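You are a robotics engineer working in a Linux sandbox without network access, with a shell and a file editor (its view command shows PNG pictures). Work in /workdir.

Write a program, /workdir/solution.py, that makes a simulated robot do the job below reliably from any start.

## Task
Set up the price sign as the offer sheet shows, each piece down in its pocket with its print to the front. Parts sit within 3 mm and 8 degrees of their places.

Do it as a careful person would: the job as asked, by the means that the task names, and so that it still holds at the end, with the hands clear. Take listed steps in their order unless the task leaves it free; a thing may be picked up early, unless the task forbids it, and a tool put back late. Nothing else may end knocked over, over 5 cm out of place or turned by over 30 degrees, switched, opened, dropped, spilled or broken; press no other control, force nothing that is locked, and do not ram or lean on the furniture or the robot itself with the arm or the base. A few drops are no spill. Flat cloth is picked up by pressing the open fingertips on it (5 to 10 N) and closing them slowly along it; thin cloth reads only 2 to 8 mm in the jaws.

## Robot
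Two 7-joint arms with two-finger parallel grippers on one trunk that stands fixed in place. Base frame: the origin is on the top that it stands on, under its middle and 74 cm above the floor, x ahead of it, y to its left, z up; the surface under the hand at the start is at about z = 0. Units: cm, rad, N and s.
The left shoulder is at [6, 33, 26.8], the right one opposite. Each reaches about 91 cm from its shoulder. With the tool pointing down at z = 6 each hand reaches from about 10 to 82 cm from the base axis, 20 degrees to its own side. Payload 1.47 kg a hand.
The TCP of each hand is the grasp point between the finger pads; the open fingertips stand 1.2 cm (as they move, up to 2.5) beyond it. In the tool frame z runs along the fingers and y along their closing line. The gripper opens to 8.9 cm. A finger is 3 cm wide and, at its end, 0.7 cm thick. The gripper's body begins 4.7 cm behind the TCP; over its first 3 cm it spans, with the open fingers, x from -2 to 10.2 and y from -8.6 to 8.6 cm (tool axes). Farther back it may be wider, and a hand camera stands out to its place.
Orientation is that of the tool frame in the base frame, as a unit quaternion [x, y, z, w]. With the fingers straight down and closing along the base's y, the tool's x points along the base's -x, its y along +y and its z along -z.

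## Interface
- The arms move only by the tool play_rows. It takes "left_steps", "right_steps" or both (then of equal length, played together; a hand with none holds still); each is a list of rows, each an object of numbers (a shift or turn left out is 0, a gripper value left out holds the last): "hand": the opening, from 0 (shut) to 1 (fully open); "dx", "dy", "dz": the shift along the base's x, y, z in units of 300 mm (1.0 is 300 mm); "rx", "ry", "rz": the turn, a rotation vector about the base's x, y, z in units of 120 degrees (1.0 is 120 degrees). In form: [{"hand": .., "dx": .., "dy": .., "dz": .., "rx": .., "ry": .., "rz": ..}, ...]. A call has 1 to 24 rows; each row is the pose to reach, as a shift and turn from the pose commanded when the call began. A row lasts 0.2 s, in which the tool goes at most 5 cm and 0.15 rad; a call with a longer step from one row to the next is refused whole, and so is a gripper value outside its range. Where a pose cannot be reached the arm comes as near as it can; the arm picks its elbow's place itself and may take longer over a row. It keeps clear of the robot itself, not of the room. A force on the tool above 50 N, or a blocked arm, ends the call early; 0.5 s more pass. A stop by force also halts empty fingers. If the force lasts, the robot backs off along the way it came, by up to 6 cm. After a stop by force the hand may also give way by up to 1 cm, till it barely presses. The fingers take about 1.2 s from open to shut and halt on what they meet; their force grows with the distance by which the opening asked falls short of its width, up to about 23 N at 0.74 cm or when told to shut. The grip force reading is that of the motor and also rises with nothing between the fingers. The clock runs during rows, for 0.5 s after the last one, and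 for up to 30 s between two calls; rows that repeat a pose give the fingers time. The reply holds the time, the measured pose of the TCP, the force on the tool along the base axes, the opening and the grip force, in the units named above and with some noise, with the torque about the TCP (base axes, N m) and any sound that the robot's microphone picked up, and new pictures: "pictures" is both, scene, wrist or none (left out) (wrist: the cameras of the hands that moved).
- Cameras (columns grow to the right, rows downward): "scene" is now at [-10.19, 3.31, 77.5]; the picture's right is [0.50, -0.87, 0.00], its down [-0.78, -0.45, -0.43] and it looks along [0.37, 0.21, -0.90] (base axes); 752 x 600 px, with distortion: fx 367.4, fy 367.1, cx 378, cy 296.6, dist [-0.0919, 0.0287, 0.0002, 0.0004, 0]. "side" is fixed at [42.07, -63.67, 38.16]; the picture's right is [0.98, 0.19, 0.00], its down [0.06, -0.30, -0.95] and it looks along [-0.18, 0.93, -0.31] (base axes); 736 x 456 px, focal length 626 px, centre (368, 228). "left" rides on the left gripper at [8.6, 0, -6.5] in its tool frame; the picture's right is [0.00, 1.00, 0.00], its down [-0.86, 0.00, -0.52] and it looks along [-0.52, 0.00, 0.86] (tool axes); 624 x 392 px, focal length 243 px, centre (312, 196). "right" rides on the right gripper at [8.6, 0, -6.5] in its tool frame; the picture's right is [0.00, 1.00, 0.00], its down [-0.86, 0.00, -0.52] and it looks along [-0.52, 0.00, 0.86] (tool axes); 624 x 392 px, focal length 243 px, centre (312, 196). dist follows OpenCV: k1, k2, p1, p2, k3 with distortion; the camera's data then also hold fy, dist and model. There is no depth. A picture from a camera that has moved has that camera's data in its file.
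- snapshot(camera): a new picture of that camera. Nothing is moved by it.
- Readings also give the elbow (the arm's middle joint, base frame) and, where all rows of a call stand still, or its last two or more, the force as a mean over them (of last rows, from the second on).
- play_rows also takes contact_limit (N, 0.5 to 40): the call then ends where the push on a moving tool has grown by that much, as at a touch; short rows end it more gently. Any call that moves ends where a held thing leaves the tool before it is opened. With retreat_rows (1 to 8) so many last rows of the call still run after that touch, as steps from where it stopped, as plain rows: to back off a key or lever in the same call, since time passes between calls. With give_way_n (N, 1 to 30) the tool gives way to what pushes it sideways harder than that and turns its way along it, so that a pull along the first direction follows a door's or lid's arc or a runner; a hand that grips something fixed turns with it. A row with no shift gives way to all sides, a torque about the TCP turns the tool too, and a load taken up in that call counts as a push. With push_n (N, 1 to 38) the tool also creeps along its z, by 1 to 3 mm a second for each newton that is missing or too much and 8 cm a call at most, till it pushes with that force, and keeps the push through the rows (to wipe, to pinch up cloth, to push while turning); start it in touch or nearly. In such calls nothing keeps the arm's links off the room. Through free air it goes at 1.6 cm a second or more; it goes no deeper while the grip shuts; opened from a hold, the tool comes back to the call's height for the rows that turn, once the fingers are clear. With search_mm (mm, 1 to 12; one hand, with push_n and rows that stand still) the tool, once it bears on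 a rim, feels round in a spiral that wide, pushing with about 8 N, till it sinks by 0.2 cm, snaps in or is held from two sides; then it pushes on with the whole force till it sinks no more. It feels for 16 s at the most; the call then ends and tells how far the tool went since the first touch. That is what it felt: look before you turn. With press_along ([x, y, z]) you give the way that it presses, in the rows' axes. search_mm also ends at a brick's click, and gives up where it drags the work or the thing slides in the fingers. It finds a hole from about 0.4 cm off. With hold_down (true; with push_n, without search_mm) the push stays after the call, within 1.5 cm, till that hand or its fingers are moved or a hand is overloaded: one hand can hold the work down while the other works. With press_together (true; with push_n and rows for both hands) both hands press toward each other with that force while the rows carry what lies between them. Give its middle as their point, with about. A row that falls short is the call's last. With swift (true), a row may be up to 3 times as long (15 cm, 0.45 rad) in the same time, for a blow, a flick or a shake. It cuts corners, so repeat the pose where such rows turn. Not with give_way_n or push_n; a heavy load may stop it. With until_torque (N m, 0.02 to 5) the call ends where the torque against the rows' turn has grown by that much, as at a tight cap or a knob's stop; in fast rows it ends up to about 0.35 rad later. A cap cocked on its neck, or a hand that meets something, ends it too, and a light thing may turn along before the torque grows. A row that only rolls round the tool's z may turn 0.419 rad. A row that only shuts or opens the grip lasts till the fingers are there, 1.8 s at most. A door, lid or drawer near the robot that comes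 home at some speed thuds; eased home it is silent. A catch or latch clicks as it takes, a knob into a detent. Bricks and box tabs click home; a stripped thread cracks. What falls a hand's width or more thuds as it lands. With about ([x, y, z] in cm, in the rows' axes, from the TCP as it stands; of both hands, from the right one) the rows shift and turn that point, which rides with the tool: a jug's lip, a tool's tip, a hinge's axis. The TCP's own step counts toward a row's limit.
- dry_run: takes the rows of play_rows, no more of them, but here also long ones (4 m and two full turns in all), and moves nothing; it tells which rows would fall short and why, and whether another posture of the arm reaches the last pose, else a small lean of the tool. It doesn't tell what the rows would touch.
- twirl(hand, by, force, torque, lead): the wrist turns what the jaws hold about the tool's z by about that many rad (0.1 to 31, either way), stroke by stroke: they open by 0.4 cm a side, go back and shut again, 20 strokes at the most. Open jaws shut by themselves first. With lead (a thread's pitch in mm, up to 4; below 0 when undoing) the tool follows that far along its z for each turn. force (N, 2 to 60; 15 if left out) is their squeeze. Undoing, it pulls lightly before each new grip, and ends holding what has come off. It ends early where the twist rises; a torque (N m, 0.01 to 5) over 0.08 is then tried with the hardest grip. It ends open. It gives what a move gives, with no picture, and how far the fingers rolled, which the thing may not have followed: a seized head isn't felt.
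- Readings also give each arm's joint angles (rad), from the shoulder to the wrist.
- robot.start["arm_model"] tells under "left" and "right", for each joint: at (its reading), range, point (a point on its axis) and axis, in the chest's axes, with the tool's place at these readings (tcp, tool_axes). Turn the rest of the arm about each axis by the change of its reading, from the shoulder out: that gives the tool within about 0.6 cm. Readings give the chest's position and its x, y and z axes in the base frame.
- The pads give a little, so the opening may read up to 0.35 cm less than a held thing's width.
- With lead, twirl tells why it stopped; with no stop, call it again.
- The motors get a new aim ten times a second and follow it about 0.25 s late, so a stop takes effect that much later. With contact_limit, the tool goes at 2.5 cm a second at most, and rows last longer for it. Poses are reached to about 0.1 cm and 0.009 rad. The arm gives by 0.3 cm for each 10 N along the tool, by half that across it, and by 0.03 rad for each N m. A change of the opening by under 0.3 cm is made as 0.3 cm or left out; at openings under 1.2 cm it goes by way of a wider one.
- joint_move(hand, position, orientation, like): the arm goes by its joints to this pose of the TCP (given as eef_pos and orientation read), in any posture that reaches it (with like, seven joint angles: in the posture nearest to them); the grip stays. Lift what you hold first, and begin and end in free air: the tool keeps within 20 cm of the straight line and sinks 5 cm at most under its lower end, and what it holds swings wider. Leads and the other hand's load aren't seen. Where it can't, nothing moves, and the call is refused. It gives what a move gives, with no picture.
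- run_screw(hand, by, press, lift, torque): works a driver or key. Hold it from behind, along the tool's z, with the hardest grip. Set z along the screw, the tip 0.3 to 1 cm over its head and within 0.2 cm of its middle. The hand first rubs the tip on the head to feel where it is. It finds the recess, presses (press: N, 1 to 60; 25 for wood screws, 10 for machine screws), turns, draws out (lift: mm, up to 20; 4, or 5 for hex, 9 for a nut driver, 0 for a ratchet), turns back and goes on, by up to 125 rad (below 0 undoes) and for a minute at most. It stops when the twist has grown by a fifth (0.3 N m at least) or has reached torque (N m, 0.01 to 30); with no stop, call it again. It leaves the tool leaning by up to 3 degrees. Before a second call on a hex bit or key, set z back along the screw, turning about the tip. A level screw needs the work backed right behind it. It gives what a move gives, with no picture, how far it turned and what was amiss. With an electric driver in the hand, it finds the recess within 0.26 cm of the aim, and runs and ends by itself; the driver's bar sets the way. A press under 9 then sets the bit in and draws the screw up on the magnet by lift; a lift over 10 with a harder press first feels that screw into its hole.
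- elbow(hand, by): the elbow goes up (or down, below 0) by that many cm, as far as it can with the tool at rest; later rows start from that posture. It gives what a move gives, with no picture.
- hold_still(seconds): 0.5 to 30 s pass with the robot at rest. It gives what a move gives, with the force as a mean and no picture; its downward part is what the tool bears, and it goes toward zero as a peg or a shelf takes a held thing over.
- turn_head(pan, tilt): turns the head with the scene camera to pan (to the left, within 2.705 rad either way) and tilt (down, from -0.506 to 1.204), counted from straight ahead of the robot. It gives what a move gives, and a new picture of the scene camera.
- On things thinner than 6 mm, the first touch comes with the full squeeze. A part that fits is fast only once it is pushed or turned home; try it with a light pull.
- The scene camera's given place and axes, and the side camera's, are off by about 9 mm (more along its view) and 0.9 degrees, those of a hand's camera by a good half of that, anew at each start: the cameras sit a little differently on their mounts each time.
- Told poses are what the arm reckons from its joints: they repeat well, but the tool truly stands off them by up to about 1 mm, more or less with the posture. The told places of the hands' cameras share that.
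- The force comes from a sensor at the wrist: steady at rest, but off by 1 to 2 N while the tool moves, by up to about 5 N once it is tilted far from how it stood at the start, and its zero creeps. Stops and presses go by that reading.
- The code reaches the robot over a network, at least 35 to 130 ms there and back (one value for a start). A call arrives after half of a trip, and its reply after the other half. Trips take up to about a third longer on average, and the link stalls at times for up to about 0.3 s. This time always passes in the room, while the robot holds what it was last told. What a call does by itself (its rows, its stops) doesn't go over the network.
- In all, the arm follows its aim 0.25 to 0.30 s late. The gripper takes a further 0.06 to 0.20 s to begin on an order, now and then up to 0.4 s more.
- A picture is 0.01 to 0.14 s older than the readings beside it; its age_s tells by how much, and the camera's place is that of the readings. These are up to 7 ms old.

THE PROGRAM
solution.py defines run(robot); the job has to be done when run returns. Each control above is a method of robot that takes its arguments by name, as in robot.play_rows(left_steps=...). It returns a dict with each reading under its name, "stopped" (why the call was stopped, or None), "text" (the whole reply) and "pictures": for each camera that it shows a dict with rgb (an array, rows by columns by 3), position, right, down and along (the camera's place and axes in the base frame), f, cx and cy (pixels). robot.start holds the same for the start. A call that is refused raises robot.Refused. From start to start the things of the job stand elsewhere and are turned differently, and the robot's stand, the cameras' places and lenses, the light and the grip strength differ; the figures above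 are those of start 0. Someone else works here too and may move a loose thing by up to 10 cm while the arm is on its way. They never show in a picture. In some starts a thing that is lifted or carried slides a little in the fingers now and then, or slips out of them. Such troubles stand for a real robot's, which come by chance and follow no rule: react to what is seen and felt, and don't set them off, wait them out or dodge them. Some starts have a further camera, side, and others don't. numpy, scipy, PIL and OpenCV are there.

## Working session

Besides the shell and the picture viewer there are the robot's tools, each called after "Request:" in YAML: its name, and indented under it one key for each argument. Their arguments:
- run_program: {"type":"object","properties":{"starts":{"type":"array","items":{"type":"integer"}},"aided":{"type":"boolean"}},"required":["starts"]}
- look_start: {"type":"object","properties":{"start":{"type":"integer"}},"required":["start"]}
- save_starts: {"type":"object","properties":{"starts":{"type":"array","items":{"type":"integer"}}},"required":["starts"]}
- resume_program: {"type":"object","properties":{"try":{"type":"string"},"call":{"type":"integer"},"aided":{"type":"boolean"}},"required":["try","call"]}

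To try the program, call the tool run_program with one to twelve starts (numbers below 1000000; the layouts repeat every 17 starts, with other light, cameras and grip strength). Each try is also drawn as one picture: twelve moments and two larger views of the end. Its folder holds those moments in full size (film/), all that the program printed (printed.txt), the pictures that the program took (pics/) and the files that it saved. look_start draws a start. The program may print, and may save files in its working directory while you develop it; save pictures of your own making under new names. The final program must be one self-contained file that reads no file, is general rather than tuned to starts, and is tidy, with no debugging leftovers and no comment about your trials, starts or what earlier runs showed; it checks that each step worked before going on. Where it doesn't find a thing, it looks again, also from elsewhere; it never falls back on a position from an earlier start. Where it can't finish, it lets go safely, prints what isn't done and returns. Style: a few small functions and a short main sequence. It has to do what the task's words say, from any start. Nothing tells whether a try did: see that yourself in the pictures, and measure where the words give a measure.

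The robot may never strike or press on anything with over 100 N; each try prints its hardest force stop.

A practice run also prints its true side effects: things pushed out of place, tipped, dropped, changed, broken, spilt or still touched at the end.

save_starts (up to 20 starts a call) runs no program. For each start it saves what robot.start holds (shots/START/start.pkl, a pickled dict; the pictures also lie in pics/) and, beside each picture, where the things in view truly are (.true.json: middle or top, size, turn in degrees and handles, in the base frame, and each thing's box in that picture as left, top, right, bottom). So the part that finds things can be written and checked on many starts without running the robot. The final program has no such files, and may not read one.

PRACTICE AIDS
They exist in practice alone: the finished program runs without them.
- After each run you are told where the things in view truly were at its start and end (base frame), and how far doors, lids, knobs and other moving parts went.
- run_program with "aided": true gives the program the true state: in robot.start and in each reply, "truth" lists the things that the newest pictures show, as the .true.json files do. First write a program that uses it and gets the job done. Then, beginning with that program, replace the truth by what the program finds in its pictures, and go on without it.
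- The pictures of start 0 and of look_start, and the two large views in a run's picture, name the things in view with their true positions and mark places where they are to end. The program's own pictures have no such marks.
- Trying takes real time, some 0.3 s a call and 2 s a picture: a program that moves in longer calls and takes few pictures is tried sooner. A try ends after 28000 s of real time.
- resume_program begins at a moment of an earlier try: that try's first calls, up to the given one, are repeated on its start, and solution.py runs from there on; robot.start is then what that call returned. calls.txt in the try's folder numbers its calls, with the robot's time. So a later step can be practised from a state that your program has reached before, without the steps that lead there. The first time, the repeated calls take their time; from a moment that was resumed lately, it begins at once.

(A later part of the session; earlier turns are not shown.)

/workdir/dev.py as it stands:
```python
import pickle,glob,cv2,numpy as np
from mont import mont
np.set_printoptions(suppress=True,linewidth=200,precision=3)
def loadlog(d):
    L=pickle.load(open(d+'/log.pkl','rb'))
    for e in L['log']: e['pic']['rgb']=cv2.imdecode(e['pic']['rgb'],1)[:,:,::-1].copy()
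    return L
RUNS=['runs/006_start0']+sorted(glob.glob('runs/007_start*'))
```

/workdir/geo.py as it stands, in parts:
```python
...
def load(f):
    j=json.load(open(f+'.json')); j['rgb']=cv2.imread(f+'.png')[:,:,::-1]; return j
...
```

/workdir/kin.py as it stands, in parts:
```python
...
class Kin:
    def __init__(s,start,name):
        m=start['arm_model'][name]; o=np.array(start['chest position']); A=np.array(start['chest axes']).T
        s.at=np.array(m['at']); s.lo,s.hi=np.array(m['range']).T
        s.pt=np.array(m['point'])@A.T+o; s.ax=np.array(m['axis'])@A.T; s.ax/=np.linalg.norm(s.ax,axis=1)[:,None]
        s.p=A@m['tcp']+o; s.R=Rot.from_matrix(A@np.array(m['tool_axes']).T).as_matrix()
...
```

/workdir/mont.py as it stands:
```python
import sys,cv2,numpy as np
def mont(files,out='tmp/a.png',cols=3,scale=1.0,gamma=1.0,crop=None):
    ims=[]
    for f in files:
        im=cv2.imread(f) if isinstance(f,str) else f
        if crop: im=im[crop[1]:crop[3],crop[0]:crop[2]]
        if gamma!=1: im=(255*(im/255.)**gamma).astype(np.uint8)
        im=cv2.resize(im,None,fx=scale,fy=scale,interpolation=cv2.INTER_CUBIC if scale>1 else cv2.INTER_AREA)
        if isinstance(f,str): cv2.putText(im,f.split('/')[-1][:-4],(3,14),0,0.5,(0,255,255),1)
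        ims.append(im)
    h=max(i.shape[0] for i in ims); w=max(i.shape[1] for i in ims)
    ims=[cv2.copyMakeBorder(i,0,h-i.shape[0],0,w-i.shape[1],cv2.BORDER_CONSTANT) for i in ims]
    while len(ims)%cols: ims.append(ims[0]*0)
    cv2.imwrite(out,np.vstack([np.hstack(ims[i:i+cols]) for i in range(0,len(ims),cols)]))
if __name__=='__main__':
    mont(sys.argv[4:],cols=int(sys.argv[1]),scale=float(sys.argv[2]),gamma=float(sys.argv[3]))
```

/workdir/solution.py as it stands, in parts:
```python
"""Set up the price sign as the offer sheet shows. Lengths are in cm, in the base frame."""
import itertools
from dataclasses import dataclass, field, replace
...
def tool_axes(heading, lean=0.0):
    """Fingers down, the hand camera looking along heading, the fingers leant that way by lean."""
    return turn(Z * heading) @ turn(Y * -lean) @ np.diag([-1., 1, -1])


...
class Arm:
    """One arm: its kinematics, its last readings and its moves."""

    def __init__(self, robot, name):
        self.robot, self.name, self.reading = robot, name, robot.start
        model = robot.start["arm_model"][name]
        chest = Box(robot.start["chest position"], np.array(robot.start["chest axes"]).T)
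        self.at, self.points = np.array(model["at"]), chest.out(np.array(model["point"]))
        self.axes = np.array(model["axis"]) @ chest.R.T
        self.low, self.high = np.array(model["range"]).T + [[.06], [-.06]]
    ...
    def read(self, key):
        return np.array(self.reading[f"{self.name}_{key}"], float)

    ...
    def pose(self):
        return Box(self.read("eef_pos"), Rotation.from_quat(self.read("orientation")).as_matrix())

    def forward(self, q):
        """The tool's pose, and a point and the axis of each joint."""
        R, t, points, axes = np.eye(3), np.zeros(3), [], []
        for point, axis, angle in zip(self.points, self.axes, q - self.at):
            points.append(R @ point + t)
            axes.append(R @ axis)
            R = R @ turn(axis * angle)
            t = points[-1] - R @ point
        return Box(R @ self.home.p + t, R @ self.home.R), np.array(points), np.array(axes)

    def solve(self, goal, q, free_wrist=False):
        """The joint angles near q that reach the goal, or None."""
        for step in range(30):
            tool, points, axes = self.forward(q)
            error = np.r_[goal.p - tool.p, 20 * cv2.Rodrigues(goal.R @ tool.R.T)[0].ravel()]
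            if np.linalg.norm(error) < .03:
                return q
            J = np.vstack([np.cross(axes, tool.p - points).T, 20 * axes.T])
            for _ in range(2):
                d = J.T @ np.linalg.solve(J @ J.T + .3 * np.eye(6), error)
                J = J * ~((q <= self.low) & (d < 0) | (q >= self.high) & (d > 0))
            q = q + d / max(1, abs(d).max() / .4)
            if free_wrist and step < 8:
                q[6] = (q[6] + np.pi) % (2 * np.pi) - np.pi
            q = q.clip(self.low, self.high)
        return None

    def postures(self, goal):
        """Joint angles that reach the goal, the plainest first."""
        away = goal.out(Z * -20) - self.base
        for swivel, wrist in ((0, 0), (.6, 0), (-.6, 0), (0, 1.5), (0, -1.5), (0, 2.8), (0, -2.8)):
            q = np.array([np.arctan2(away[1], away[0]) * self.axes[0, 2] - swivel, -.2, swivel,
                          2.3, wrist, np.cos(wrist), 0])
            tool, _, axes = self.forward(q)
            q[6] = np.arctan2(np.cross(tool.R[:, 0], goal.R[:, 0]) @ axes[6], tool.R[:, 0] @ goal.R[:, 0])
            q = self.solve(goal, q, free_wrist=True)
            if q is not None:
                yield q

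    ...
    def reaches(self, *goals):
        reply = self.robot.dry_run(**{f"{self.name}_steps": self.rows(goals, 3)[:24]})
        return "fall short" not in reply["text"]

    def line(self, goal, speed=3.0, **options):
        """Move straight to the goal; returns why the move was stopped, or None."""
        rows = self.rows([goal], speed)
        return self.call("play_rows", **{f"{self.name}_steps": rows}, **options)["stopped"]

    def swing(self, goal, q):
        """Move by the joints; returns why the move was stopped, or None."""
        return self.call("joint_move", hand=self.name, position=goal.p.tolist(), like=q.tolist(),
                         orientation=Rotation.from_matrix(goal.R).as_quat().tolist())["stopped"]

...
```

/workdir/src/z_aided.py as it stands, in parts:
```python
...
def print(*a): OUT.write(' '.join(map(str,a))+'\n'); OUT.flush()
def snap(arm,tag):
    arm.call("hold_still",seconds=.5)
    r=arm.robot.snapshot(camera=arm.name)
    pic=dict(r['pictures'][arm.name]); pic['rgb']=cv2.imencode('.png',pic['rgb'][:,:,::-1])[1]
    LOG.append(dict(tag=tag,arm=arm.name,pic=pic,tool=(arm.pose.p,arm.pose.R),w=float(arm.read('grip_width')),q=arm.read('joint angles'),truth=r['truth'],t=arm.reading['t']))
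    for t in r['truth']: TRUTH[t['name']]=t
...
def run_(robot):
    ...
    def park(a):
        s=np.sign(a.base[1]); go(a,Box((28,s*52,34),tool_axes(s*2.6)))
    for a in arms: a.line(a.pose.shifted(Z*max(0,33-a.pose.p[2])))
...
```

View /workdir/tmp/a.png

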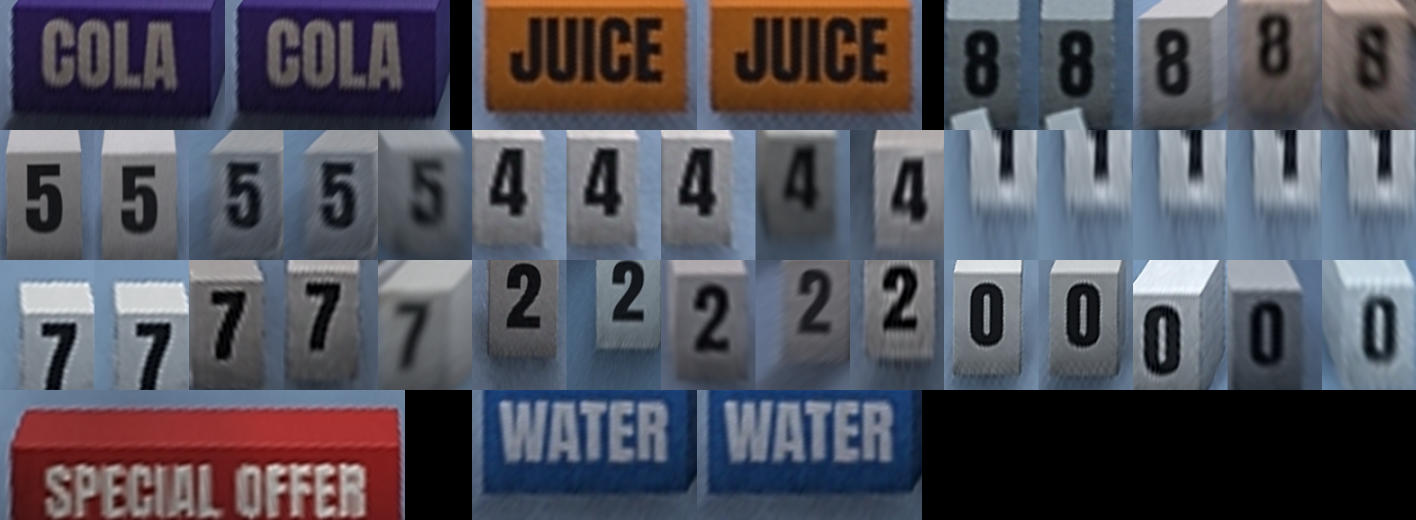

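```bash
cd /workdir && cp src/a_geometry.py tmp/a_geometry_old.py && cp src/b_arm.py tmp/b_arm_old.py && mv src/z_aided.py tmp/z_aided_old.py && cat > src/a_geometry.py <<'E'
"""Set up the price sign as the offer sheet shows.

The hand cameras survey the table and read the sheet and the pieces; each piece is then carried to its
pocket, by way of the table if it has to be stood up or gripped anew. Lengths are in cm, angles in rad.
"""
import itertools
from dataclasses import dataclass, field, replace

import cv2
import numpy as np
from scipy import ndimage
from scipy.optimize import linear_sum_assignment
from scipy.spatial.transform import Rotation

X, Y, Z = np.eye(3)
CORNERS = np.array(list(itertools.product((-.5, .5), repeat=3)))
EDGES = np.array([pair for pair in itertools.combinations(CORNERS, 2) if (pair[0] != pair[1]).sum() == 1])


class Trouble(Exception):
    """A step did not work."""


# ---------------------------------------------------------------- geometry

def turn(vector):
    return cv2.Rodrigues(np.asarray(vector, float))[0]


def rotvec(matrix):
    return Rotation.from_matrix(matrix).as_rotvec()


def length(vectors):
    return np.linalg.norm(vectors, axis=-1)


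@dataclass(eq=False)
class Box:
    """A pose with a size; without a size it is just a pose."""
    p: np.ndarray = (0, 0, 0)
    R: np.ndarray = field(default_factory=lambda: np.eye(3))
    size: np.ndarray = (0, 0, 0)

    def __post_init__(self):
        self.p, self.size = np.array(self.p, float), np.array(self.size, float)

    def __matmul__(self, other):
        return replace(other, p=self.out(other.p), R=self.R @ other.R)

    def out(self, points):
        return points @ self.R.T + self.p

    def into(self, points):
        return (points - self.p) @ self.R

    def inverse(self):
        return Box(-self.p @ self.R, self.R.T)

    def shifted(self, by):
        return replace(self, p=self.p + by)

    def grown(self, by):
        return replace(self, size=self.size + 2 * by)

    def off(self, other):
        """The distance and the angle to another pose."""
        return length(self.p - other.p), length(rotvec(self.R @ other.R.T))

    def distance(self, points):
        """How far the points are from the box, negative inside."""
        d = abs(self.into(points)) - self.size / 2
        return length(d.clip(0)) + d.max(-1).clip(None, 0)

    def surface(self, step=1.0):
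        axes = [np.linspace(-.5, .5, int(np.ceil(s / step)) + 1) for s in self.size]
        grid = np.stack(np.meshgrid(*axes), -1).reshape(-1, 3)
        return self.out(grid[abs(grid).max(1) > .499] * self.size)


def clearance(points, boxes, enough=3.0):
    """The least distance from the points to the boxes, but no more than enough."""
    low, high = points.min(0), points.max(0)
    middle, radius = (low + high) / 2, length(high - low) / 2
    gaps = abs(np.einsum("bi,bij->bj", middle - [b.p for b in boxes], [b.R for b in boxes])) - [b.size / 2 for b in boxes]
    near = np.flatnonzero(length(gaps.clip(0)) < radius + enough)
    return min([enough] + [boxes[i].distance(points).min() for i in near])


def hidden(eye, points, boxes):
    """Which points lie in or behind a box, as seen from the eye."""
    rays, covered = points - eye, np.zeros(len(points), bool)
    if not len(points) or not boxes:
        return covered
    middle, centres = rays.mean(0), np.array([b.p for b in boxes]) - eye
    miss = length(centres - np.outer((centres @ middle / (middle @ middle)).clip(0, 1), middle))
    for i in np.flatnonzero(miss < length([b.size for b in boxes]) / 2 + length(rays - middle).max()):
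        origin, half, along = boxes[i].into(eye)[:, None], boxes[i].size[:, None] / 2 - .02, (rays @ boxes[i].R).T + 1e-9
        a, b = (-half - origin) / along, (half - origin) / along
        covered |= np.minimum(a, b).max(0).clip(0) < np.maximum(a, b).min(0).clip(None, 1)
    return covered


# Pieces, stand and sheet share their axes: x to the reader's right, y away from the reader, z up.
THICK, HIGH = 1.4, 4.8
HEADER, PLATE, DIGIT = 17.0, 9.0, 3.2
TIERS = [Box((0, y, top / 2), size=(25, deep, top)) for y, deep, top in ((-4.1, 5, 1.6), (.9, 5, 5.8), (5, 3.2, 10))]
RIMS = [Box((0, y, z), size=(wide, 2.2, 1)) for y, z, wide in ((-5, 2.1, 24.2), (0, 6.3, 24.2), (5, 10.5, 18.2))]
POCKETS = [Box((x, y, floor + HIGH / 2), size=(long, THICK, HIGH)) for y, floor in ((-5, 1.6), (0, 5.8))
           for x, long in ((-7.05, PLATE), (.3, DIGIT), (5.53, DIGIT), (9.72, DIGIT))]
POCKETS += [Box((0, 5, 10 + HIGH / 2), size=(HEADER, THICK, HIGH))]
SHEET = [Box((0, y, 13.25), turn(X * tilt), (42, .4, 29.7)) for y, tilt in ((-2.9, -.468), (6.7, .22))]
TABLE = Box((30, 0, -10), size=(300, 300, 20))
POST = [Box((0, 0, 4.8), turn(Z * a), (9.2, 3.8, 9.6)) for a in np.arange(4) * np.pi / 4]
POST += [Box((-2, 0, 10.8), size=(19.5, 5.2, 2.8)), Box((-8, 0, 44), turn(Y * -.25), (4, 4, 68))]
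E
cat > src/b_arm.py <<'E'


# ---------------------------------------------------------------- the arms

WIDE = 8.89
TIP = 2.45  # how far the fingertips stand beyond the TCP when they are nearly shut
CAMERA = Box((8.6, 0, -6.5), turn(Y * -.542) @ turn(Z * np.pi / 2))
HAND = [Box((0, 0, -6.3), size=(5, 11.4, 3.2)), Box((0, 0, -11.5), size=(7, 10.6, 7.2)),
        Box((-4.2, 0, -10.2), size=(2.4, 2.8, 4.4)), Box((9.4, 0, -8.4), size=(3.4, 3.2, 3.8)),
        Box((6, 0, -10.5), turn(Y * -.6), (5.4, 1.4, 1.4))]


def tool_axes(heading, lean=0.0):
    """Fingers down, the hand camera looking along heading, the fingers leant that way by lean."""
    return turn(Z * heading) @ turn(Y * -lean) @ np.diag([-1., 1, -1])


def fingers(opening):
    boxes = []
    for side in (-1, 1):
        pad = np.array([0, side * opening / 2, -1.3 * (opening / WIDE) ** 4])
        boxes += [Box(pad + (0, side * .35, 2), size=(3, .7, .9)), Box(pad + (0, side * .7, -.2), size=(3.1, 1.4, 3.7)),
                  Box(pad + (0, side * 2.9, -3.9), turn(X * side * -.68), (2.6, 4.8, 1.4))]
    return boxes


@functools.cache
def hand_points(opening):
    return np.vstack([box.surface(.8) for box in fingers(opening)] + [box.surface(1.6) for box in HAND])


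class Arm:
    """One arm: its kinematics, its last readings and its moves."""

    def __init__(self, robot, name):
        self.robot, self.name, self.reading = robot, name, robot.start
        model = robot.start["arm_model"][name]
        chest = Box(robot.start["chest position"], np.array(robot.start["chest axes"]).T)
        self.at, self.points = np.array(model["at"]), chest.out(np.array(model["point"]))
        self.axes = np.array(model["axis"]) @ chest.R.T
        self.low, self.high = np.array(model["range"]).T + [[.06], [-.06]]
        self.home = chest @ Box(model["tcp"], turn(rotvec(np.array(model["tool_axes"]).T)))
        self.base, self.side = self.points[0] * (1, 1, 0), np.sign(self.points[0, 1])
        self.column = [Box(self.base + Z * 16, turn(Z * a), (11, 4.6, 32)) for a in np.arange(4) * np.pi / 4]
        self.column += [Box(self.base + (-2, 0, 1), size=(17, 12.6, 2))]
        self.mount = np.zeros(6)  # how its camera's true shift and turn differ from the told ones
        self.table_colour = None

    def read(self, key):
        return np.array(self.reading[f"{self.name}_{key}"], float)

    @property
    def pose(self):
        return Box(self.read("eef_pos"), Rotation.from_quat(self.read("orientation")).as_matrix())

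    @property
    def joints(self):
        return self.read("joint angles")

    def forward(self, q):
        """The tool's pose, and a point and the axis of each joint."""
        R, t, points, axes = np.eye(3), np.zeros(3), [], []
        for point, axis, angle in zip(self.points, self.axes, q - self.at):
            points.append(R @ point + t)
            axes.append(R @ axis)
            R = R @ turn(axis * angle)
            t = points[-1] - R @ point
        return Box(R @ self.home.p + t, R @ self.home.R), np.array(points), np.array(axes)

    def solve(self, goal, q, free_wrist=False):
        """The joint angles near q that reach the goal, or None."""
        for step in range(25):
            tool, points, axes = self.forward(q)
            error = np.r_[goal.p - tool.p, 20 * cv2.Rodrigues(goal.R @ tool.R.T)[0].ravel()]
            if length(error) < .05:
                return q
            J = np.vstack([np.cross(axes, tool.p - points).T, 20 * axes.T])
            for _ in range(2):
                d = J.T @ np.linalg.solve(J @ J.T + .3 * np.eye(6), error)
                J = J * ~((q <= self.low) & (d < 0) | (q >= self.high) & (d > 0))
            q = q + d / max(1, abs(d).max() / .4)
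            if free_wrist and step < 8:
                q[6] = (q[6] + np.pi) % (2 * np.pi) - np.pi
            q = q.clip(self.low, self.high)
        return None

    def postures(self, goal, boxes):
        """Joint angles that reach the goal with the links clear of the boxes, the plainest first."""
        away = goal.out(Z * -20) - self.base
        for swivel, wrist in ((0, 0), (.6, 0), (-.6, 0), (0, 1.5), (0, -1.5), (0, 2.8), (0, -2.8)):
            q = np.array([np.arctan2(away[1], away[0]) - swivel, -.2, swivel, 2.3, wrist, np.cos(wrist), 0])
            tool, _, axes = self.forward(q)
            q[6] = np.arctan2(np.cross(tool.R[:, 0], goal.R[:, 0]) @ axes[6], tool.R[:, 0] @ goal.R[:, 0])
            q = self.solve(goal, q, free_wrist=True)
            if q is not None and self.link_room(q, boxes) > 0:
                yield q

    def skeleton(self, q):
        """The bends of the arm from the shoulder to the hand, and the axis that each link swings about."""
        tool, points, axes = self.forward(q)
        forearm = points[4] + axes[4] * ((points[3] - points[4]) @ axes[4])
        return [*points[1:4], forearm, points[4], tool.out(Z * -24.7), tool.out(Z * -17)], axes[[1, 3, 3, 3, 5, 5]]

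    def link_room(self, q, boxes):
        """How far the links stay from the boxes, and the wrist from the arm's own column and shoulder."""
        bends, _ = self.skeleton(q)
        links = np.vstack([np.linspace(a, b, n + 1)[1:] for a, b, n in zip(bends, bends[1:], (6, 1, 2, 7, 2, 2))])
        boxes = [box for box in boxes if box not in self.column]
        return min(clearance(links[1:-4], boxes, 9) - 6.5, clearance(links[-4:], boxes + self.column, 7) - 4.6,
                   length(links[-5:] - bends[0]).min() - 13)

    def links(self):
        """The arm above its column, as it stands, in boxes."""
        bends, axes = self.skeleton(self.joints)
        boxes = [Box(bends[0], turn(Z * self.joints[0]), (12, 23, 12))]
        for a, b, axis, wide in zip(bends, bends[1:], axes, (13, 13, 13, 11, 11, 8)):
            along = (b - a) / length(b - a)
            across = np.cross(axis, along) / length(np.cross(axis, along))
            boxes.append(Box((a + b) / 2, np.c_[across, np.cross(along, across), along], (9, wide, length(b - a) + 8)))
        return boxes

    def hand(self):
        return [self.pose @ box for box in HAND + fingers(self.read("grip_width"))]

    def call(self, control, **arguments):
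        """Run a control; raises Trouble if it is refused, else returns why it was stopped, or None."""
        try:
            self.reading = getattr(self.robot, control)(**arguments)
        except self.robot.Refused as refusal:
            raise Trouble(f"{control} was refused: {refusal}") from None
        return self.reading["stopped"]

    def rows(self, poses):
        """The poses as rows, counted from where the tool stands."""
        here, rows, spin = self.pose, [], np.zeros(3)
        for pose in poses:
            short = rotvec(pose.R @ here.R.T)
            spin = min(short, short * (1 - 2 * np.pi / max(length(short), 1e-6)), key=lambda v: length(v - spin))
            values = np.r_[(pose.p - here.p) / 30, spin / np.radians(120)]
            rows.append(dict(zip(("dx", "dy", "dz", "rx", "ry", "rz"), values.tolist())))
        return {f"{self.name}_steps": rows}

    def reaches(self, path):
        return "fall short" not in self.robot.dry_run(**self.rows(path))["text"]

    def follow(self, path, step=3.0, **options):
        """Move straight through the poses; returns why the move was stopped, or None."""
        poses = subdivide([self.pose, *path], step, .13)
        for first in range(0, len(poses), 24):
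            stopped = self.call("play_rows", **self.rows(poses[first:first + 24]), **options)
            if stopped:
                return stopped
        return None

    def grip(self, opening):
        self.call("play_rows", **{f"{self.name}_steps": [{"hand": opening / WIDE}]})
        return float(self.read("grip_width"))

    def swing(self, q, goal=None, halvings=2):
        """Move by the joints to q, in shorter stretches if that is refused; tells whether it was allowed."""
        goal = goal or self.forward(q)[0]
        try:
            stopped = self.call("joint_move", hand=self.name, position=goal.p.tolist(), like=q.tolist(),
                                orientation=Rotation.from_matrix(goal.R).as_quat().tolist())
        except Trouble:
            return halvings > 0 and self.swing((self.joints + q) / 2, None, halvings - 1) and self.swing(q, goal, halvings - 1)
        if stopped:
            raise Trouble(f"the {self.name} arm was stopped on its way: {stopped}")
        return True

    def travel(self, goal, q, boxes):
        """Take the empty hand to the goal and the posture q, if need be by way of raised postures."""
        hand, boxes = hand_points(round(float(self.read("grip_width")), 1)), boxes + [TABLE.shifted(Z * HIGH)]
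        for shares in ((), (.5,), (0,), (1,), (0, 1)):
            here = self.joints
            ways = [np.r_[way[0] + .7 * way[2], -.1, 0, 2.0, way[4:]] for way in (here + (q - here) * s for s in shares)]
            steps = [step for a, b in zip([here] + ways, ways + [q])
                     for step in np.linspace(a, b, int(abs(b - a).max() / .08) + 2)[1:]]
            if all(self.link_room(step, boxes) > -1 and clearance(self.forward(step)[0].out(hand), boxes) > .8
                   for step in steps) and all(map(self.swing, ways)) and self.swing(q, goal):
                return True
        return False


def subdivide(path, step, angle):
    """The poses after the first along the straight lines of the path, at most step and angle apart."""
    poses = []
    for a, b in zip(path, path[1:]):
        spin = rotvec(b.R @ a.R.T)
        count = int(max(length(b.p - a.p) / step, length(spin) / angle)) + 1
        poses += [Box(a.p + (b.p - a.p) * s, turn(spin * s) @ a.R) for s in np.arange(1, count + 1) / count]
    return poses
E
sed -i 's/^import itertools/import functools\nimport itertools/' src/a_geometry.py
cat > lib.py <<'E'
import glob,pickle,json,time,sys
exec(''.join(open(f).read() for f in sorted(glob.glob('/workdir/src/[a-y]*.py'))))
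from mont import mont
np.set_printoptions(suppress=True,linewidth=200,precision=2)
class Fake:
    class Refused(Exception): pass
    def __init__(s,start): s.start=start
def truth_of(n):
    T={}
    for f in glob.glob(f'/workdir/shots/{n}/pics/*.true.json'):
        for t in json.load(open(f))['things']: T[t['name']]=t
    return T
def tbox(t):
    b=Box(t['centre'],turn(Z*np.radians(t['yaw'])),t['size'])
    if 'stand' in t['name'] or 'sheet' in t['name']: b.p[2]=0
    return b
def start_of(n): return pickle.load(open(f'/workdir/shots/{n}/start.pkl','rb'))
E
python3 - <<'E'
from lib import *
print(CAMERA.R.T)
r=Fake(start_of(0))
for n in('left','right'):
    a=Arm(r,n); print(a.axes[0],a.low,a.high,a.joints); print(a.skeleton(a.joints))
    for q in([a.side*1.5,-.1,0,2.0,0,1.2,0],[a.side*1.6,-.5,0,1.9,0,1.0,0],[0,-.1,0,2,0,0,0],[0,-.1,0,2,3,1,0]): t=a.forward(np.array(q))[0]; print(q,t.p,t.R[:,2],t.R[:,0])
print([len(truth_of(n)) for n in range(17)])
E
```

```text
[[ 0.    1.    0.  ]
 [-0.86  0.   -0.52]
 [-0.52  0.    0.86]]
[ 0.  0. -1.] [-2.99 -1.96 -2.99  0.01 -2.99 -1.6  -2.99] [2.99 2.   2.99 3.1  2.99 3.05 2.99] [-0.62 -0.37  0.08  2.22  0.03  1.29  2.59]
([array([ 5.99, 32.98, 26.8 ]), array([-2.59, 26.9 , 54.15]), array([ 1.63, 29.4 , 56.03]), array([ 3.59, 30.35, 63.47]), array([31.58, 47.61, 53.9 ]), array([38.06, 51.6 , 53.93]), array([38.06, 51.61, 46.23])], array([[-0.58,  0.82,  0.  ],
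       [-0.52,  0.86,  0.03],
       [-0.52,  0.86,  0.03],
       [-0.52,  0.86,  0.03],
       [-0.52,  0.85,  0.  ],
       [-0.52,  0.85,  0.  ]]))
[np.float64(1.5), -0.1, 0, 2.0, 0, 1.2, 0] [  9.25 -12.73  28.39] [ 0.   -0.04 -1.  ] [ 0.07 -1.    0.04]
[np.float64(1.6), -0.5, 0, 1.9, 0, 1.0, 0] [  4.69 -12.27  55.41] [-0.02 -0.68 -0.74] [-0.02 -0.74  0.68]
[0, -0.1, 0, 2, 0, 0, 0] [69.02 33.02 51.94] [ 0.95  0.   -0.32] [0.32 0.   0.95]
[0, -0.1, 0, 2, 3, 1, 0] [67.21 30.66 61.98] [ 0.78 -0.12  0.61] [ 0.62  0.08 -0.78]
[0. 0. 1.] [-2.99 -1.96 -2.99  0.01 -2.99 -1.6  -2.99] [2.99 2.   2.99 3.1  2.99 3.05 2.99] [ 0.74  0.03  0.09  1.78 -0.    1.32 -2.31]
([array([  6.01, -33.02,  26.8 ]), array([  6.72, -32.37,  56.09]), array([ 10.26, -28.49,  55.91]), array([ 11.55, -27.11,  63.43]), array([33.92, -2.54, 55.09]), array([39.04,  3.08, 55.11]), array([39.03,  3.08, 47.41])], array([[-0.68,  0.74,  0.  ],
       [-0.74,  0.67,  0.  ],
       [-0.74,  0.67,  0.  ],
       [-0.74,  0.67,  0.  ],
       [-0.74,  0.67, -0.  ],
       [-0.74,  0.67, -0.  ]]))
[np.float64(-1.5), -0.1, 0, 2.0, 0, 1.2, 0] [  9.27 -78.74  28.4 ] [ 0.   -0.04 -1.  ] [ 0.07 -1.    0.04]
[np.float64(-1.6), -0.5, 0, 1.9, 0, 1.0, 0] [  4.71 -78.27  55.43] [-0.02 -0.68 -0.74] [-0.02 -0.74  0.68]
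[0, -0.1, 0, 2, 0, 0, 0] [ 69.04 -32.99  51.96] [ 0.95  0.   -0.32] [0.32 0.   0.95]
[0, -0.1, 0, 2, 3, 1, 0] [ 67.23 -30.64  61.97] [0.78 0.12 0.61] [ 0.62 -0.08 -0.78]
[15, 15, 15, 15, 14, 15, 14, 15, 15, 14, 14, 14, 14, 15, 15, 14, 14]
```

```bash
cd /workdir && python3 - <<'E'
s=open('src/b_arm.py').read()
s=s.replace("np.arctan2(away[1], away[0]) - swivel","np.arctan2(away[1], away[0]) * self.axes[0, 2] - swivel")
s=s.replace("turn(Z * self.joints[0])","turn(self.axes[0] * self.joints[0])")
s=s.replace("-.1, 0, 2.0, way[4:]","-.5, 0, 2.1, way[4:]")
open('src/b_arm.py','w').write(s)
E
cat > t11.py <<'E'
from lib import *
r=Fake(start_of(0)); A,B=Arm(r,'left'),Arm(r,'right')
for q in([0,-.5,0,2.1,0,1.5,0],[0,-.6,0,2.3,0,1.4,0],[0,-.7,0,2.3,0,1.5,0]): t=A.forward(np.array(q))[0]; print(q,t.p-A.base,t.R[:,2])
PARK=np.array([-1.5,-.7,0,2.3,0,1.5,0])
def setq(a,q):
    t=a.forward(q)[0]; a.reading={a.name+'_joint angles':q,a.name+'_eef_pos':t.p,a.name+'_orientation':Rotation.from_matrix(t.R).as_quat(),a.name+'_grip_width':8.89}
setq(B,PARK); print(B.pose.p)
fixed=[TABLE,*POST,*A.column,*B.column,*B.links(),*B.hand()]
G=np.array([(x,y,2.4) for x in np.arange(-4,67,3.) for y in np.arange(-60,61,3.)])
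G=G[np.min([b.distance(G) for b in POST+A.column+B.column],0)>2]
mirror=np.array([np.argmin(length(G-g*(1,-1,1))) for g in G])
scenes=[]
for sx,sy,hx,hy in((32,0,62,0),(32,15,64,22),(32,-15,64,-22),(27,5,60,-5),(27,-5,60,5)):
    S=Box((sx,sy,0),turn(Z*-np.pi/2)); H=Box((hx,hy,0),turn(Z*-np.pi/2))
    scenes.append([S@b for b in TIERS+RIMS]+[H@b for b in SHEET])
mir=[0,2,1,4,3]
valid=np.array([(np.min([b.distance(G) for b in s[:6]],0)>2)&(Box((s[6].p[0]+3,s[6].p[1],0),size=(20,44,20)).distance(G)>1)&~((G[:,0]>s[6].p[0])&(abs(G[:,1]-s[6].p[1])<26)) for s in scenes])
def info(tool,q):
    setq(A,q); cam=tool@CAMERA; c=cam.into(G); uv=c[:,:2]/c[:,2:]*243
    ok=(c[:,2]>3)&(abs(uv[:,0])<295)&(abs(uv[:,1])<180)
    ok&=~hidden(cam.p,G,[b.grown(.5) for b in fixed[1:]+A.links()[:-1]+[tool@f for f in fingers(8.89)]])
    d=G-cam.p; n=length(d); d/=n[:,None]
    I=(np.eye(3)-d[:,:,None]*d[:,None])*((243/n)**2)[:,None,None]
    vis=np.array([ok&~hidden(cam.p,G,s) for s in scenes])
    I=vis[...,None,None]*I; M=np.diag([1,-1,1.])
    return I+M@I[mir][:,mirror]@M, vis*1.+vis[mir][:,mirror]
rng=np.random.default_rng(0); C=[]
while len(C)<700:
    p=np.array([rng.integers(8,52),rng.integers(-4,58),rng.choice([33,38])]); h=rng.integers(-12,12)*15; l=rng.integers(-9,5)*5
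    tool=Box(p,tool_axes(np.radians(h),np.radians(l))); q=next(A.postures(tool,fixed),None)
    if q is None or abs(q[6])>2.7 or abs(q[2])>.6 or abs(q[4])>1.2 or A.link_room(q,fixed)<3 or clearance(tool.out(hand_points(8.9)),fixed,9)<6 or q[3]>2.9 or q[1]<-1.2: continue
    C.append((p,h,l,q,*[x.astype(np.float32) for x in info(tool,q)]))
def score(I,N):
    e=np.linalg.eigvalsh(I[valid]+1e-3*np.eye(3))[:,0]; n=N[valid]
    return np.mean(np.minimum(e,20)**.5/20**.5+np.minimum(n,4)/4-(n<3)*1.-(n<2)*2),np.mean(n<3),np.mean(n<2),np.percentile(e,[2,10,50])
tool=Box((30,18,32),tool_axes(0,np.radians(40))); q=next(A.postures(tool,fixed)); print(q); I0,N0=info(tool,q)
sel=[]
for it in range(18):
    if len(sel)==6: sel.pop(0)
    I=I0+sum(C[i][4] for i in sel); N=N0+sum(C[i][5] for i in sel)
    sel.append(max(range(len(C)),key=lambda i:score(I+C[i][4],N+C[i][5])[0]))
    if it in(3,4,5,11,17): print(score(I+C[sel[-1]][4],N+C[sel[-1]][5]))
for i in sel: print(*C[i][:4])
E
time python3 t11.py
```

```text
Still running in the background as job /tmp/bash_jobs.1000/3d6cac29b626 (pid 2036).
```

```bash
cd /workdir && cat /tmp/bash_jobs.1000/3d6cac29b626/stdout; ps aux | grep t11 | head -3; free -m
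```

```text
agent     2061  0.0  0.0   4320  2664 ?        S    19:14   0:00 grep t11
               total        used        free      shared  buff/cache   available
Mem:            3984         289        3768          13         101        3695
Swap:              0           0           0
```

```bash
cd /workdir && kill -- -$(cat /tmp/bash_jobs.1000/3d6cac29b626/pid); sed -i 's/A.link_room(q,fixed)<3/A.link_room(q,fixed)<2.3/' t11.py && time timeout 500 python3 -u t11.py
```

```text
[0, -0.5, 0, 2.1, 0, 1.5, 0] [33.63  0.02 37.43] [ 0.04  0.   -1.  ]
[0, -0.6, 0, 2.3, 0, 1.4, 0] [31.36  0.02 32.87] [ 0.04  0.   -1.  ]
[0, -0.7, 0, 2.3, 0, 1.5, 0] [28.21  0.02 34.99] [ 0.04  0.   -1.  ]
[  8.02 -61.17  35.  ]
[ 0.82 -1.17  0.09  2.81 -0.5   1.07 -2.12]
(np.float64(1.8510533304034318), np.float64(0.029242819843342035), np.float64(0.007832898172323759), array([ 2.26, 11.86, 30.81]))
(np.float64(1.9392867438502055), np.float64(0.00835509138381201), np.float64(0.0), array([ 4.1 , 15.87, 34.71]))
(np.float64(1.9683897971011999), np.float64(0.0), np.float64(0.0), array([ 7.03, 19.75, 39.18]))
(np.float64(1.9821243470988152), np.float64(0.0), np.float64(0.0), array([11.9 , 21.46, 39.94]))
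(np.float64(1.9821243470988152), np.float64(0.0), np.float64(0.0), array([11.9 , 21.46, 39.94]))
[13  4 33] 30 -5 [ 1.28 -0.64 -0.01  2.32  0.08  1.44 -1.35]
[33 30 33] 150 10 [ 0.15 -0.56  0.01  2.24 -0.06  1.63 -0.36]
[12 57 33] -60 10 [-1.4  -0.68 -0.02  2.31  0.1   1.64  0.67]
[47 53 33] -120 0 [-0.45 -0.08  0.    1.84  0.    1.38  0.59]
[46 45 33] -150 20 [-0.32  0.09 -0.01  1.61  0.07  1.78  0.19]
[50 31 38] 165 5 [ 0.05 -0.04  0.    1.63 -0.02  1.63 -0.21]
real	0m43.364s
user	0m43.224s
sys	0m0.202s
```

```bash
cd /workdir && sed -i 's/SHEET = .*/SHEET = [Box((0, -2.9, 13.25), turn(X * -.468), (42, .4, 29.7)), Box((0, 6.7, 13.25), turn(X * .22), (42, .4, 27))]/' src/a_geometry.py && cat > src/c_vision.py <<'E'


# ---------------------------------------------------------------- finding things

WHITE, COLOURED, DARK, BARE = range(4)
TABLE_TINT = np.array([-.155, 0, .155])  # the logarithm of the light blue top's colour against white
RESTING, LOOSE = np.diag([1, 1, 0, 0, 0, .3]), np.diag([1, 1, 1, .3, .3, .3])
MOUNT_ERROR = np.array([.4, .4, .4, .012, .012, .012])
CELL, GRID = .5, np.moveaxis(np.mgrid[-10:76:.5, -70:70:.5, .25:15:.5], 0, -1).astype(np.float32)
STANCES = [np.eye(3), turn(Y * np.pi / 2), turn(X * np.pi / 2)]  # upright, on end and flat


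@dataclass(eq=False)
class Thing(Box):
    """A piece, or with a shape of several boxes the stand; freedom holds the ways that a fit may move it."""
    kind: int = WHITE
    freedom: np.ndarray = field(default_factory=lambda: RESTING)
    shape: list = None
    colour: np.ndarray = None
    glyph: np.ndarray = None

    def parts(self):
        return [self @ box for box in self.shape or [Box(size=self.size)]]


def ramp(values, low, high):
    return ((values - low) / (high - low)).clip(0, 1)


def parts_of(things):
    return [box for thing in things for box in thing.parts()]


class View:
    """A picture from a hand's camera; blinds are the boxes of the robot at that moment."""

    def __init__(self, arm, picture, blinds):
        self.arm, self.blinds = arm, blinds
        self.told = Box(picture["position"], turn(rotvec(np.c_[picture["right"], picture["down"], picture["along"]])))
        self.f, self.centre = picture["f"], np.array([picture["cx"], picture["cy"]]) - .5
        self.rgb = cv2.GaussianBlur(picture["rgb"].astype(np.float32), (0, 0), .7)
        if arm.table_colour is None:
            arm.table_colour = np.median(self.rgb[:len(self.rgb) // 2], axis=(0, 1))
        tint, brightness = self.tint(cv2.GaussianBlur(self.rgb, (0, 0), .7))
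        solid, coloured = ramp(length(tint - TABLE_TINT), .06, .13), ramp(length(tint), .24, .34)
        dark = ramp(-brightness, .55, .85)
        self.kinds = np.dstack([solid * (1 - coloured) * (1 - dark), solid * coloured, solid * (1 - coloured) * dark,
                                1 - solid]).astype(np.float32)

    def tint(self, rgb):
        """The logarithms of the colour against white and of the brightness against the table."""
        ratio = np.log((rgb + 2) / (self.arm.table_colour + 2))
        return ratio - ratio.mean(-1, keepdims=True) + TABLE_TINT, ratio.mean(-1)

    @property
    def camera(self):
        return self.told @ Box(self.arm.mount[:3], turn(self.arm.mount[3:]))

    def project(self, points):
        seen = self.camera.into(points)
        return seen[..., :2] / seen[..., 2:].clip(.01) * self.f + self.centre

    def sees(self, points, boxes):
        inside = (abs(self.project(points) - self.centre) < self.centre - 5).all(1)
        inside[inside] = ~hidden(self.camera.p, points[inside], self.blinds + boxes)
        return inside

    def over_table(self, boxes):
        """The pixels that lie within the table's outline and show neither the robot nor the boxes."""
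        bare = cv2.morphologyEx(np.uint8(self.kinds[..., BARE] > .5), cv2.MORPH_OPEN, np.ones((9, 9)))
        _, labels, stats, _ = cv2.connectedComponentsWithStats(bare)
        mask, table = np.zeros(bare.shape, np.uint8), np.uint8(bare & (stats[labels, cv2.CC_STAT_AREA] > 3000))
        if table.any():
            cv2.fillConvexPoly(mask, cv2.convexHull(cv2.findNonZero(table)), 1)
        for box in self.blinds + boxes:
            points = box.grown(.3).surface(3)
            points = points[self.camera.into(points)[:, 2] > 1]
            if len(points) > 2:
                cv2.fillConvexPoly(mask, cv2.convexHull(np.int32(self.project(points))), 0)
        return mask

    def outline(self, thing, boxes, reach):
        """Look for the thing's outline within reach of where it should be.

        Gives its visible points, the pixels that each moves per cm, how many pixels farther out the edge is found,
        and how sure that edge is.
        """
        camera = self.camera
        points, normals = map(np.vstack, zip(*[silhouette(box, camera.p) for box in thing.parts()]))
        visible = self.sees(points + normals * .15, boxes + thing.parts())
        points, normals = points[visible], normals[visible]
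        if not len(points):
            return points, normals, np.zeros(0), np.zeros(0)
        outward = (normals @ camera.R)[:, :2]
        gain = normals * (self.f / camera.into(points)[:, 2] / length(outward))[:, None]
        span = np.ceil(reach * np.median(length(gain))) + 3
        steps = np.arange(-span, span + .1, .5)
        line = self.project(points)[:, None] + steps[:, None] * (outward / length(outward)[:, None])[:, None]
        rgb, kinds = sample(self.rgb, line), sample(self.kinds, line)
        contrast = length(rgb - np.roll(rgb, 1, 1) + np.roll(rgb, -1, 1) - rgb)
        evidence = np.cumsum(kinds[..., thing.kind] - kinds[..., BARE], 1) / 2
        strength = contrast * np.exp(2 * (evidence - evidence.max(1, keepdims=True) + 2).clip(None, 0))
        each, best = np.arange(len(points)), strength[:, 4:-4].argmax(1) + 4
        before, peak, after = (contrast[each, best + k] for k in (-1, 0, 1))
        offset = steps[best] + ((after - before) / (2 * peak - before - after).clip(1e-3) / 4).clip(-.5, .5)
        sure = ramp(strength[each, best], 3, 7) * kinds[each, best - 4, thing.kind] * (peak >= np.maximum(before, after) * .95)
        return points, gain, offset, sure


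def sample(image, pixels):
    rows = np.float32(pixels).reshape(len(pixels), -1, 2)
    return cv2.remap(image, rows, None, cv2.INTER_LINEAR).reshape(*pixels.shape[:-1], -1)


@functools.cache
def edge_points(size):
    """Points along a box's edges, each with its edge's direction and the signs of the two faces that meet there."""
    counts = [max(3, int(length((b - a) * size) / .6)) for a, b in EDGES]
    points = np.vstack([np.linspace(a, b, 2 * n + 1)[1::2] for (a, b), n in zip(EDGES, counts)]) * size
    return points, np.repeat(EDGES[:, 1] - EDGES[:, 0], counts, 0), np.repeat(EDGES.sum(1), counts, 0)


def silhouette(box, eye):
    """Points on the box's outline as seen from the eye, and the directions that lead out of it."""
    points, along, faces = edge_points(tuple(box.size))
    eye = box.into(eye)
    rim = (faces * eye > box.size / 2).sum(1) == 1
    normals = np.cross(points[rim] - eye, along[rim])
    normals *= (np.sign((normals * points[rim]).sum(1)) / length(normals))[:, None]
    return box.out(points[rim]), normals @ box.R.T


def fit(things, views, boxes, reaches=(.6, .4, .3, .3), arms=()):
    """Move the things, and the cameras of the arms on their mounts, until the outlines agree with the views."""
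    for reach in reaches:
        rows, offsets, weights = [], [], []
        for index, thing in enumerate(things):
            others = boxes + parts_of(other for other in things if other is not thing)
            for view in views:
                points, gain, offset, sure = view.outline(thing, others, reach)
                row, camera = np.zeros((len(points), len(things) + len(arms), 6)), view.camera
                row[:, index] = np.c_[gain, np.cross(points - thing.p, gain)] @ thing.freedom
                if view.arm in arms:
                    pull = gain @ camera.R
                    row[:, len(things) + arms.index(view.arm)] = -np.c_[pull, np.cross(camera.into(points), pull)] * MOUNT_ERROR
                rows.append(row)
                offsets.append(offset)
                weights.append(sure)
        J, offsets, weights = np.vstack(rows), np.concatenate(offsets), np.concatenate(weights)
        J = J.reshape(len(J), 6 * (len(things) + len(arms)))
        drift, step = np.concatenate([np.zeros(6 * len(things))] + [arm.mount / MOUNT_ERROR for arm in arms]), 0 * J.sum(0)
        for tolerance in (4, 2, 1, .7):
            weighted = J.T * (weights / (1 + ((offsets - J @ step) / tolerance) ** 2) ** 2)
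            step = np.linalg.solve(weighted @ J + 3 * np.eye(len(step)), weighted @ offsets - 3 * drift)
        steps = step.reshape(-1, 6)
        for thing, step in zip(things, steps):
            move = thing.freedom @ step
            thing.p, thing.R = thing.p + move[:3], turn(move[3:]) @ thing.R
        for arm, step in zip(arms, steps[len(things):]):
            arm.mount = arm.mount + step * MOUNT_ERROR


def support(thing, views, boxes):
    """The share of the thing's visible outline that the views bear out, and the number of its visible points."""
    _, gain, offset, sure = map(np.concatenate, zip(*[view.outline(thing, boxes, .3) for view in views]))
    agrees = ramp(sure, .1, .5) * ramp(-abs(offset) / (.6 + .12 * length(gain)), -1.5, -.75)
    return agrees.sum() / max(len(agrees), 1), len(agrees)


def tally(views, boxes):
    """For each cell of the grid, how many views show it as white, coloured, dark or bare table."""
    return sum(sample(view.kinds * view.over_table(boxes)[..., None], view.project(GRID)) for view in views)


def clusters(counts, kind):
    """The connected groups of cells that the views agree on as being of that kind, the largest first."""
    labels, _ = ndimage.label((counts[..., kind] > 1.9) & (counts[..., BARE] < .2 * counts[..., kind]))
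    groups = [GRID[where] for where in ndimage.value_indices(labels, ignore_value=0).values()]
    return sorted(groups, key=len, reverse=True)


def settle(thing, seeds, counts, random):
    """The thing at the pose near the seeds that has the most of its kind just inside and the least just outside."""
    shape = thing.shape or [Box(size=thing.size)]
    spacing, radius = length(thing.size) / 12 + .5, length(thing.size) / 2
    inner, outer = (np.vstack([box.grown(by).surface(spacing) for box in shape]) for by in (-.25, .6))
    outer = outer[np.min([box.distance(outer) for box in shape], 0) > .5]
    volume, free = counts[..., thing.kind] - counts[..., BARE], thing.freedom.diagonal() > 0
    places = np.where(free[:3], random.choice(seeds, 600), thing.p)
    spins = Rotation.from_rotvec(random.uniform(-np.pi, np.pi, (600, 3)) * free[3:]).as_matrix() @ thing.R
    for spread in (1.2, .9, .6, .4, .3, .2, .1):
        inside, outside = (ndimage.map_coordinates(
            volume, ((points @ spins.transpose(0, 2, 1) + places[:, None] - GRID[0, 0, 0]) / CELL).T, order=1,
            mode="nearest").mean(0) for points in (inner, outer))
        best = np.repeat(np.argsort(outside - inside)[:25], 8)
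        noise = random.normal(0, spread, (len(best), 6)) * free * (np.arange(len(best)) % 8 > 0)[:, None]
        places, spins = places[best] + noise[:, :3], Rotation.from_rotvec(noise[:, 3:] / radius).as_matrix() @ spins[best]
    return replace(thing, p=places[0], R=spins[0])


def best_fit(guesses, views, boxes):
    """Fit each guess to the views; gives the one that they bear out best and the share of it that they do."""
    results = []
    for guess in guesses:
        fit([guess], views, boxes)
        share, count = support(guess, views, boxes)
        results.append(((share - .5) * count, guess, share * (count > 12)))
    return max(results, key=lambda result: result[0])[1:]


def find_stand(views, boxes, arms, random):
    """The stand, or None; fitting it also tells how the cameras sit on their mounts."""
    counts = tally(views, boxes)
    for seeds in clusters(counts, DARK)[:3]:
        stand = settle(Thing(size=(25, 13.2, 11), kind=DARK, shape=TIERS + RIMS), seeds, counts, random)
        stand, _ = best_fit([stand, replace(stand, R=turn(Z * np.pi) @ stand.R)], views, boxes)
        mounts = [arm.mount for arm in arms]
        fit([stand], views, boxes, (1.2, 1, .8, .6, .4, .3), arms)
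        if support(stand, views, boxes)[0] > .5:
            return stand
        for arm, mount in zip(arms, mounts):
            arm.mount = mount
    return None


def guess_piece(kind, seeds, counts, views, boxes, random):
    """The piece that best explains the seeds: at rest on the table or, failing that, in any pose."""
    sizes = [np.array([long, THICK, HIGH]) for long in ((DIGIT,) if kind == WHITE else (PLATE, HEADER))]
    resting = [settle(Thing(Z * abs(R @ size) / 2, R, size, kind), seeds, counts, random) for size in sizes for R in STANCES]
    piece, share = best_fit(resting, views, boxes)
    if share < .7:
        loose = [settle(Thing(size=size, kind=kind, freedom=LOOSE), seeds, counts, random) for size in sizes * 3]
        other, other_share = best_fit(loose, views, boxes)
        if other_share > share + .12:
            return other, other_share
    return piece, share


def find_pieces(views, stand, boxes, random):
    """All the pieces in the views: first those in the pockets, then the others."""
    counts, pieces = tally(views, boxes), []
    boxes = boxes + stand.parts()
    for pocket in POCKETS:
        kind = WHITE if pocket.size[0] == DIGIT else COLOURED
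        piece, share = best_fit([stand @ Thing(pocket.p, pocket.R, pocket.size, kind, LOOSE)], views, boxes + pieces)
        if share > .5:
            pieces.append(piece)
    for kind in (COLOURED, WHITE):
        for seeds in clusters(counts, kind):
            tried = []
            while len(tried) < 3:
                seeds = seeds[np.min([box.distance(seeds) for box in boxes + [p.grown(.8) for p in pieces + tried]], 0) > 0]
                if len(seeds) < 15:
                    break
                piece, share = guess_piece(kind, seeds, counts, views, boxes + pieces, random)
                apart = clearance(piece.surface(), boxes + pieces) > -.4
                (pieces if share > .55 and apart else tried).append(piece)
    return pieces
E
cat > t12.py <<'E'
from lib import *
from dev import loadlog,RUNS
def setq(a,q,w=8.89,tool=None):
    t=Box(*tool) if tool else a.forward(q)[0]; a.reading={a.name+'_joint angles':q,a.name+'_eef_pos':t.p,a.name+'_orientation':Rotation.from_matrix(t.R).as_quat(),a.name+'_grip_width':w}
def err(p,T):
    k=min((k for k in T if T[k]['size'][2]==4.8),key=lambda k:length(T[k]['centre']-p.p)); t=tbox(T[k])
    a=np.degrees(np.arccos(min(1,abs(p.R[:,0]@t.R[:,0])))); return k,p.p-t.p,a,abs(p.R[2,2])>.99 and p.size[0]==t.size[0]
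for d in [RUNS[int(i)] for i in sys.argv[1:]]:
    L=loadlog(d); r=Fake(L['start']); arms=[Arm(r,n) for n in('left','right')]; T={}; views=[]
    for t in L['start']['truth']: T[t['name']]=t
    for e in L['log']:
        if e['tag']!='survey': continue
        for t in e['truth']: T[t['name']]=t
        a=arms[e['arm']=='right']; setq(a,e['q'],e['w'],e['tool'])
        views.append(View(a,e['pic'],POST+arms[0].column+arms[1].column+a.links()[:-1]+[a.pose@f for f in fingers(e['w'])]))
    sheet=[tbox(T['offer sheet'])@b for b in SHEET]; rng=np.random.default_rng(0); t0=time.time()
    stand=find_stand(views,sheet,arms,rng); t1=time.time()
    S=tbox(T['price sign stand']); print(d,'stand',stand.p-S.p,np.degrees(stand.off(S)[1]).round(2),np.round(support(stand,views,sheet),2),[a.mount*[1,1,1,57,57,57] for a in arms])
    pieces=find_pieces(views,stand,sheet,rng); t2=time.time()
    fit([stand]+pieces,views,sheet,(.4,.3,.3),arms)
    print('  stand',stand.p-S.p,np.degrees(stand.off(S)[1]).round(2),[a.mount*[1,1,1,57,57,57] for a in arms],'times %.1f %.1f %.1f'%(t1-t0,t2-t1,time.time()-t2),len(pieces))
    E=[err(p,T) for p in pieces]; sh=[support(p,views,sheet+parts_of([stand]+[o for o in pieces if o is not p]))[0] for p in pieces]
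    print('  missing',[k for k in T if T[k]['size'][2]==4.8 and k not in [e[0] for e in E]],'err',np.array([length(e[1]) for e in E]),'ang',np.array([e[2] for e in E]).round(0),'share',np.array(sh))
    for p,e in zip(pieces,E):
        if not e[3] or length(e[1])>.5: print('   BAD',e,p.p,p.size,p.R[2])
E
time timeout 550 python3 -u t12.py 0 3 5
```

```text
Traceback (most recent call last):
  File "/workdir/t12.py", line 18, in <module>
    S=tbox(T['price sign stand']); print(d,'stand',stand.p-S.p,np.degrees(stand.off(S)[1]).round(2),np.round(support(stand,views,sheet),2),[a.mount*[1,1,1,57,57,57] for a in arms])
                                                   ^^^^^^^
AttributeError: 'NoneType' object has no attribute 'p'

real	0m3.953s
user	0m3.706s
sys	0m0.401s
```

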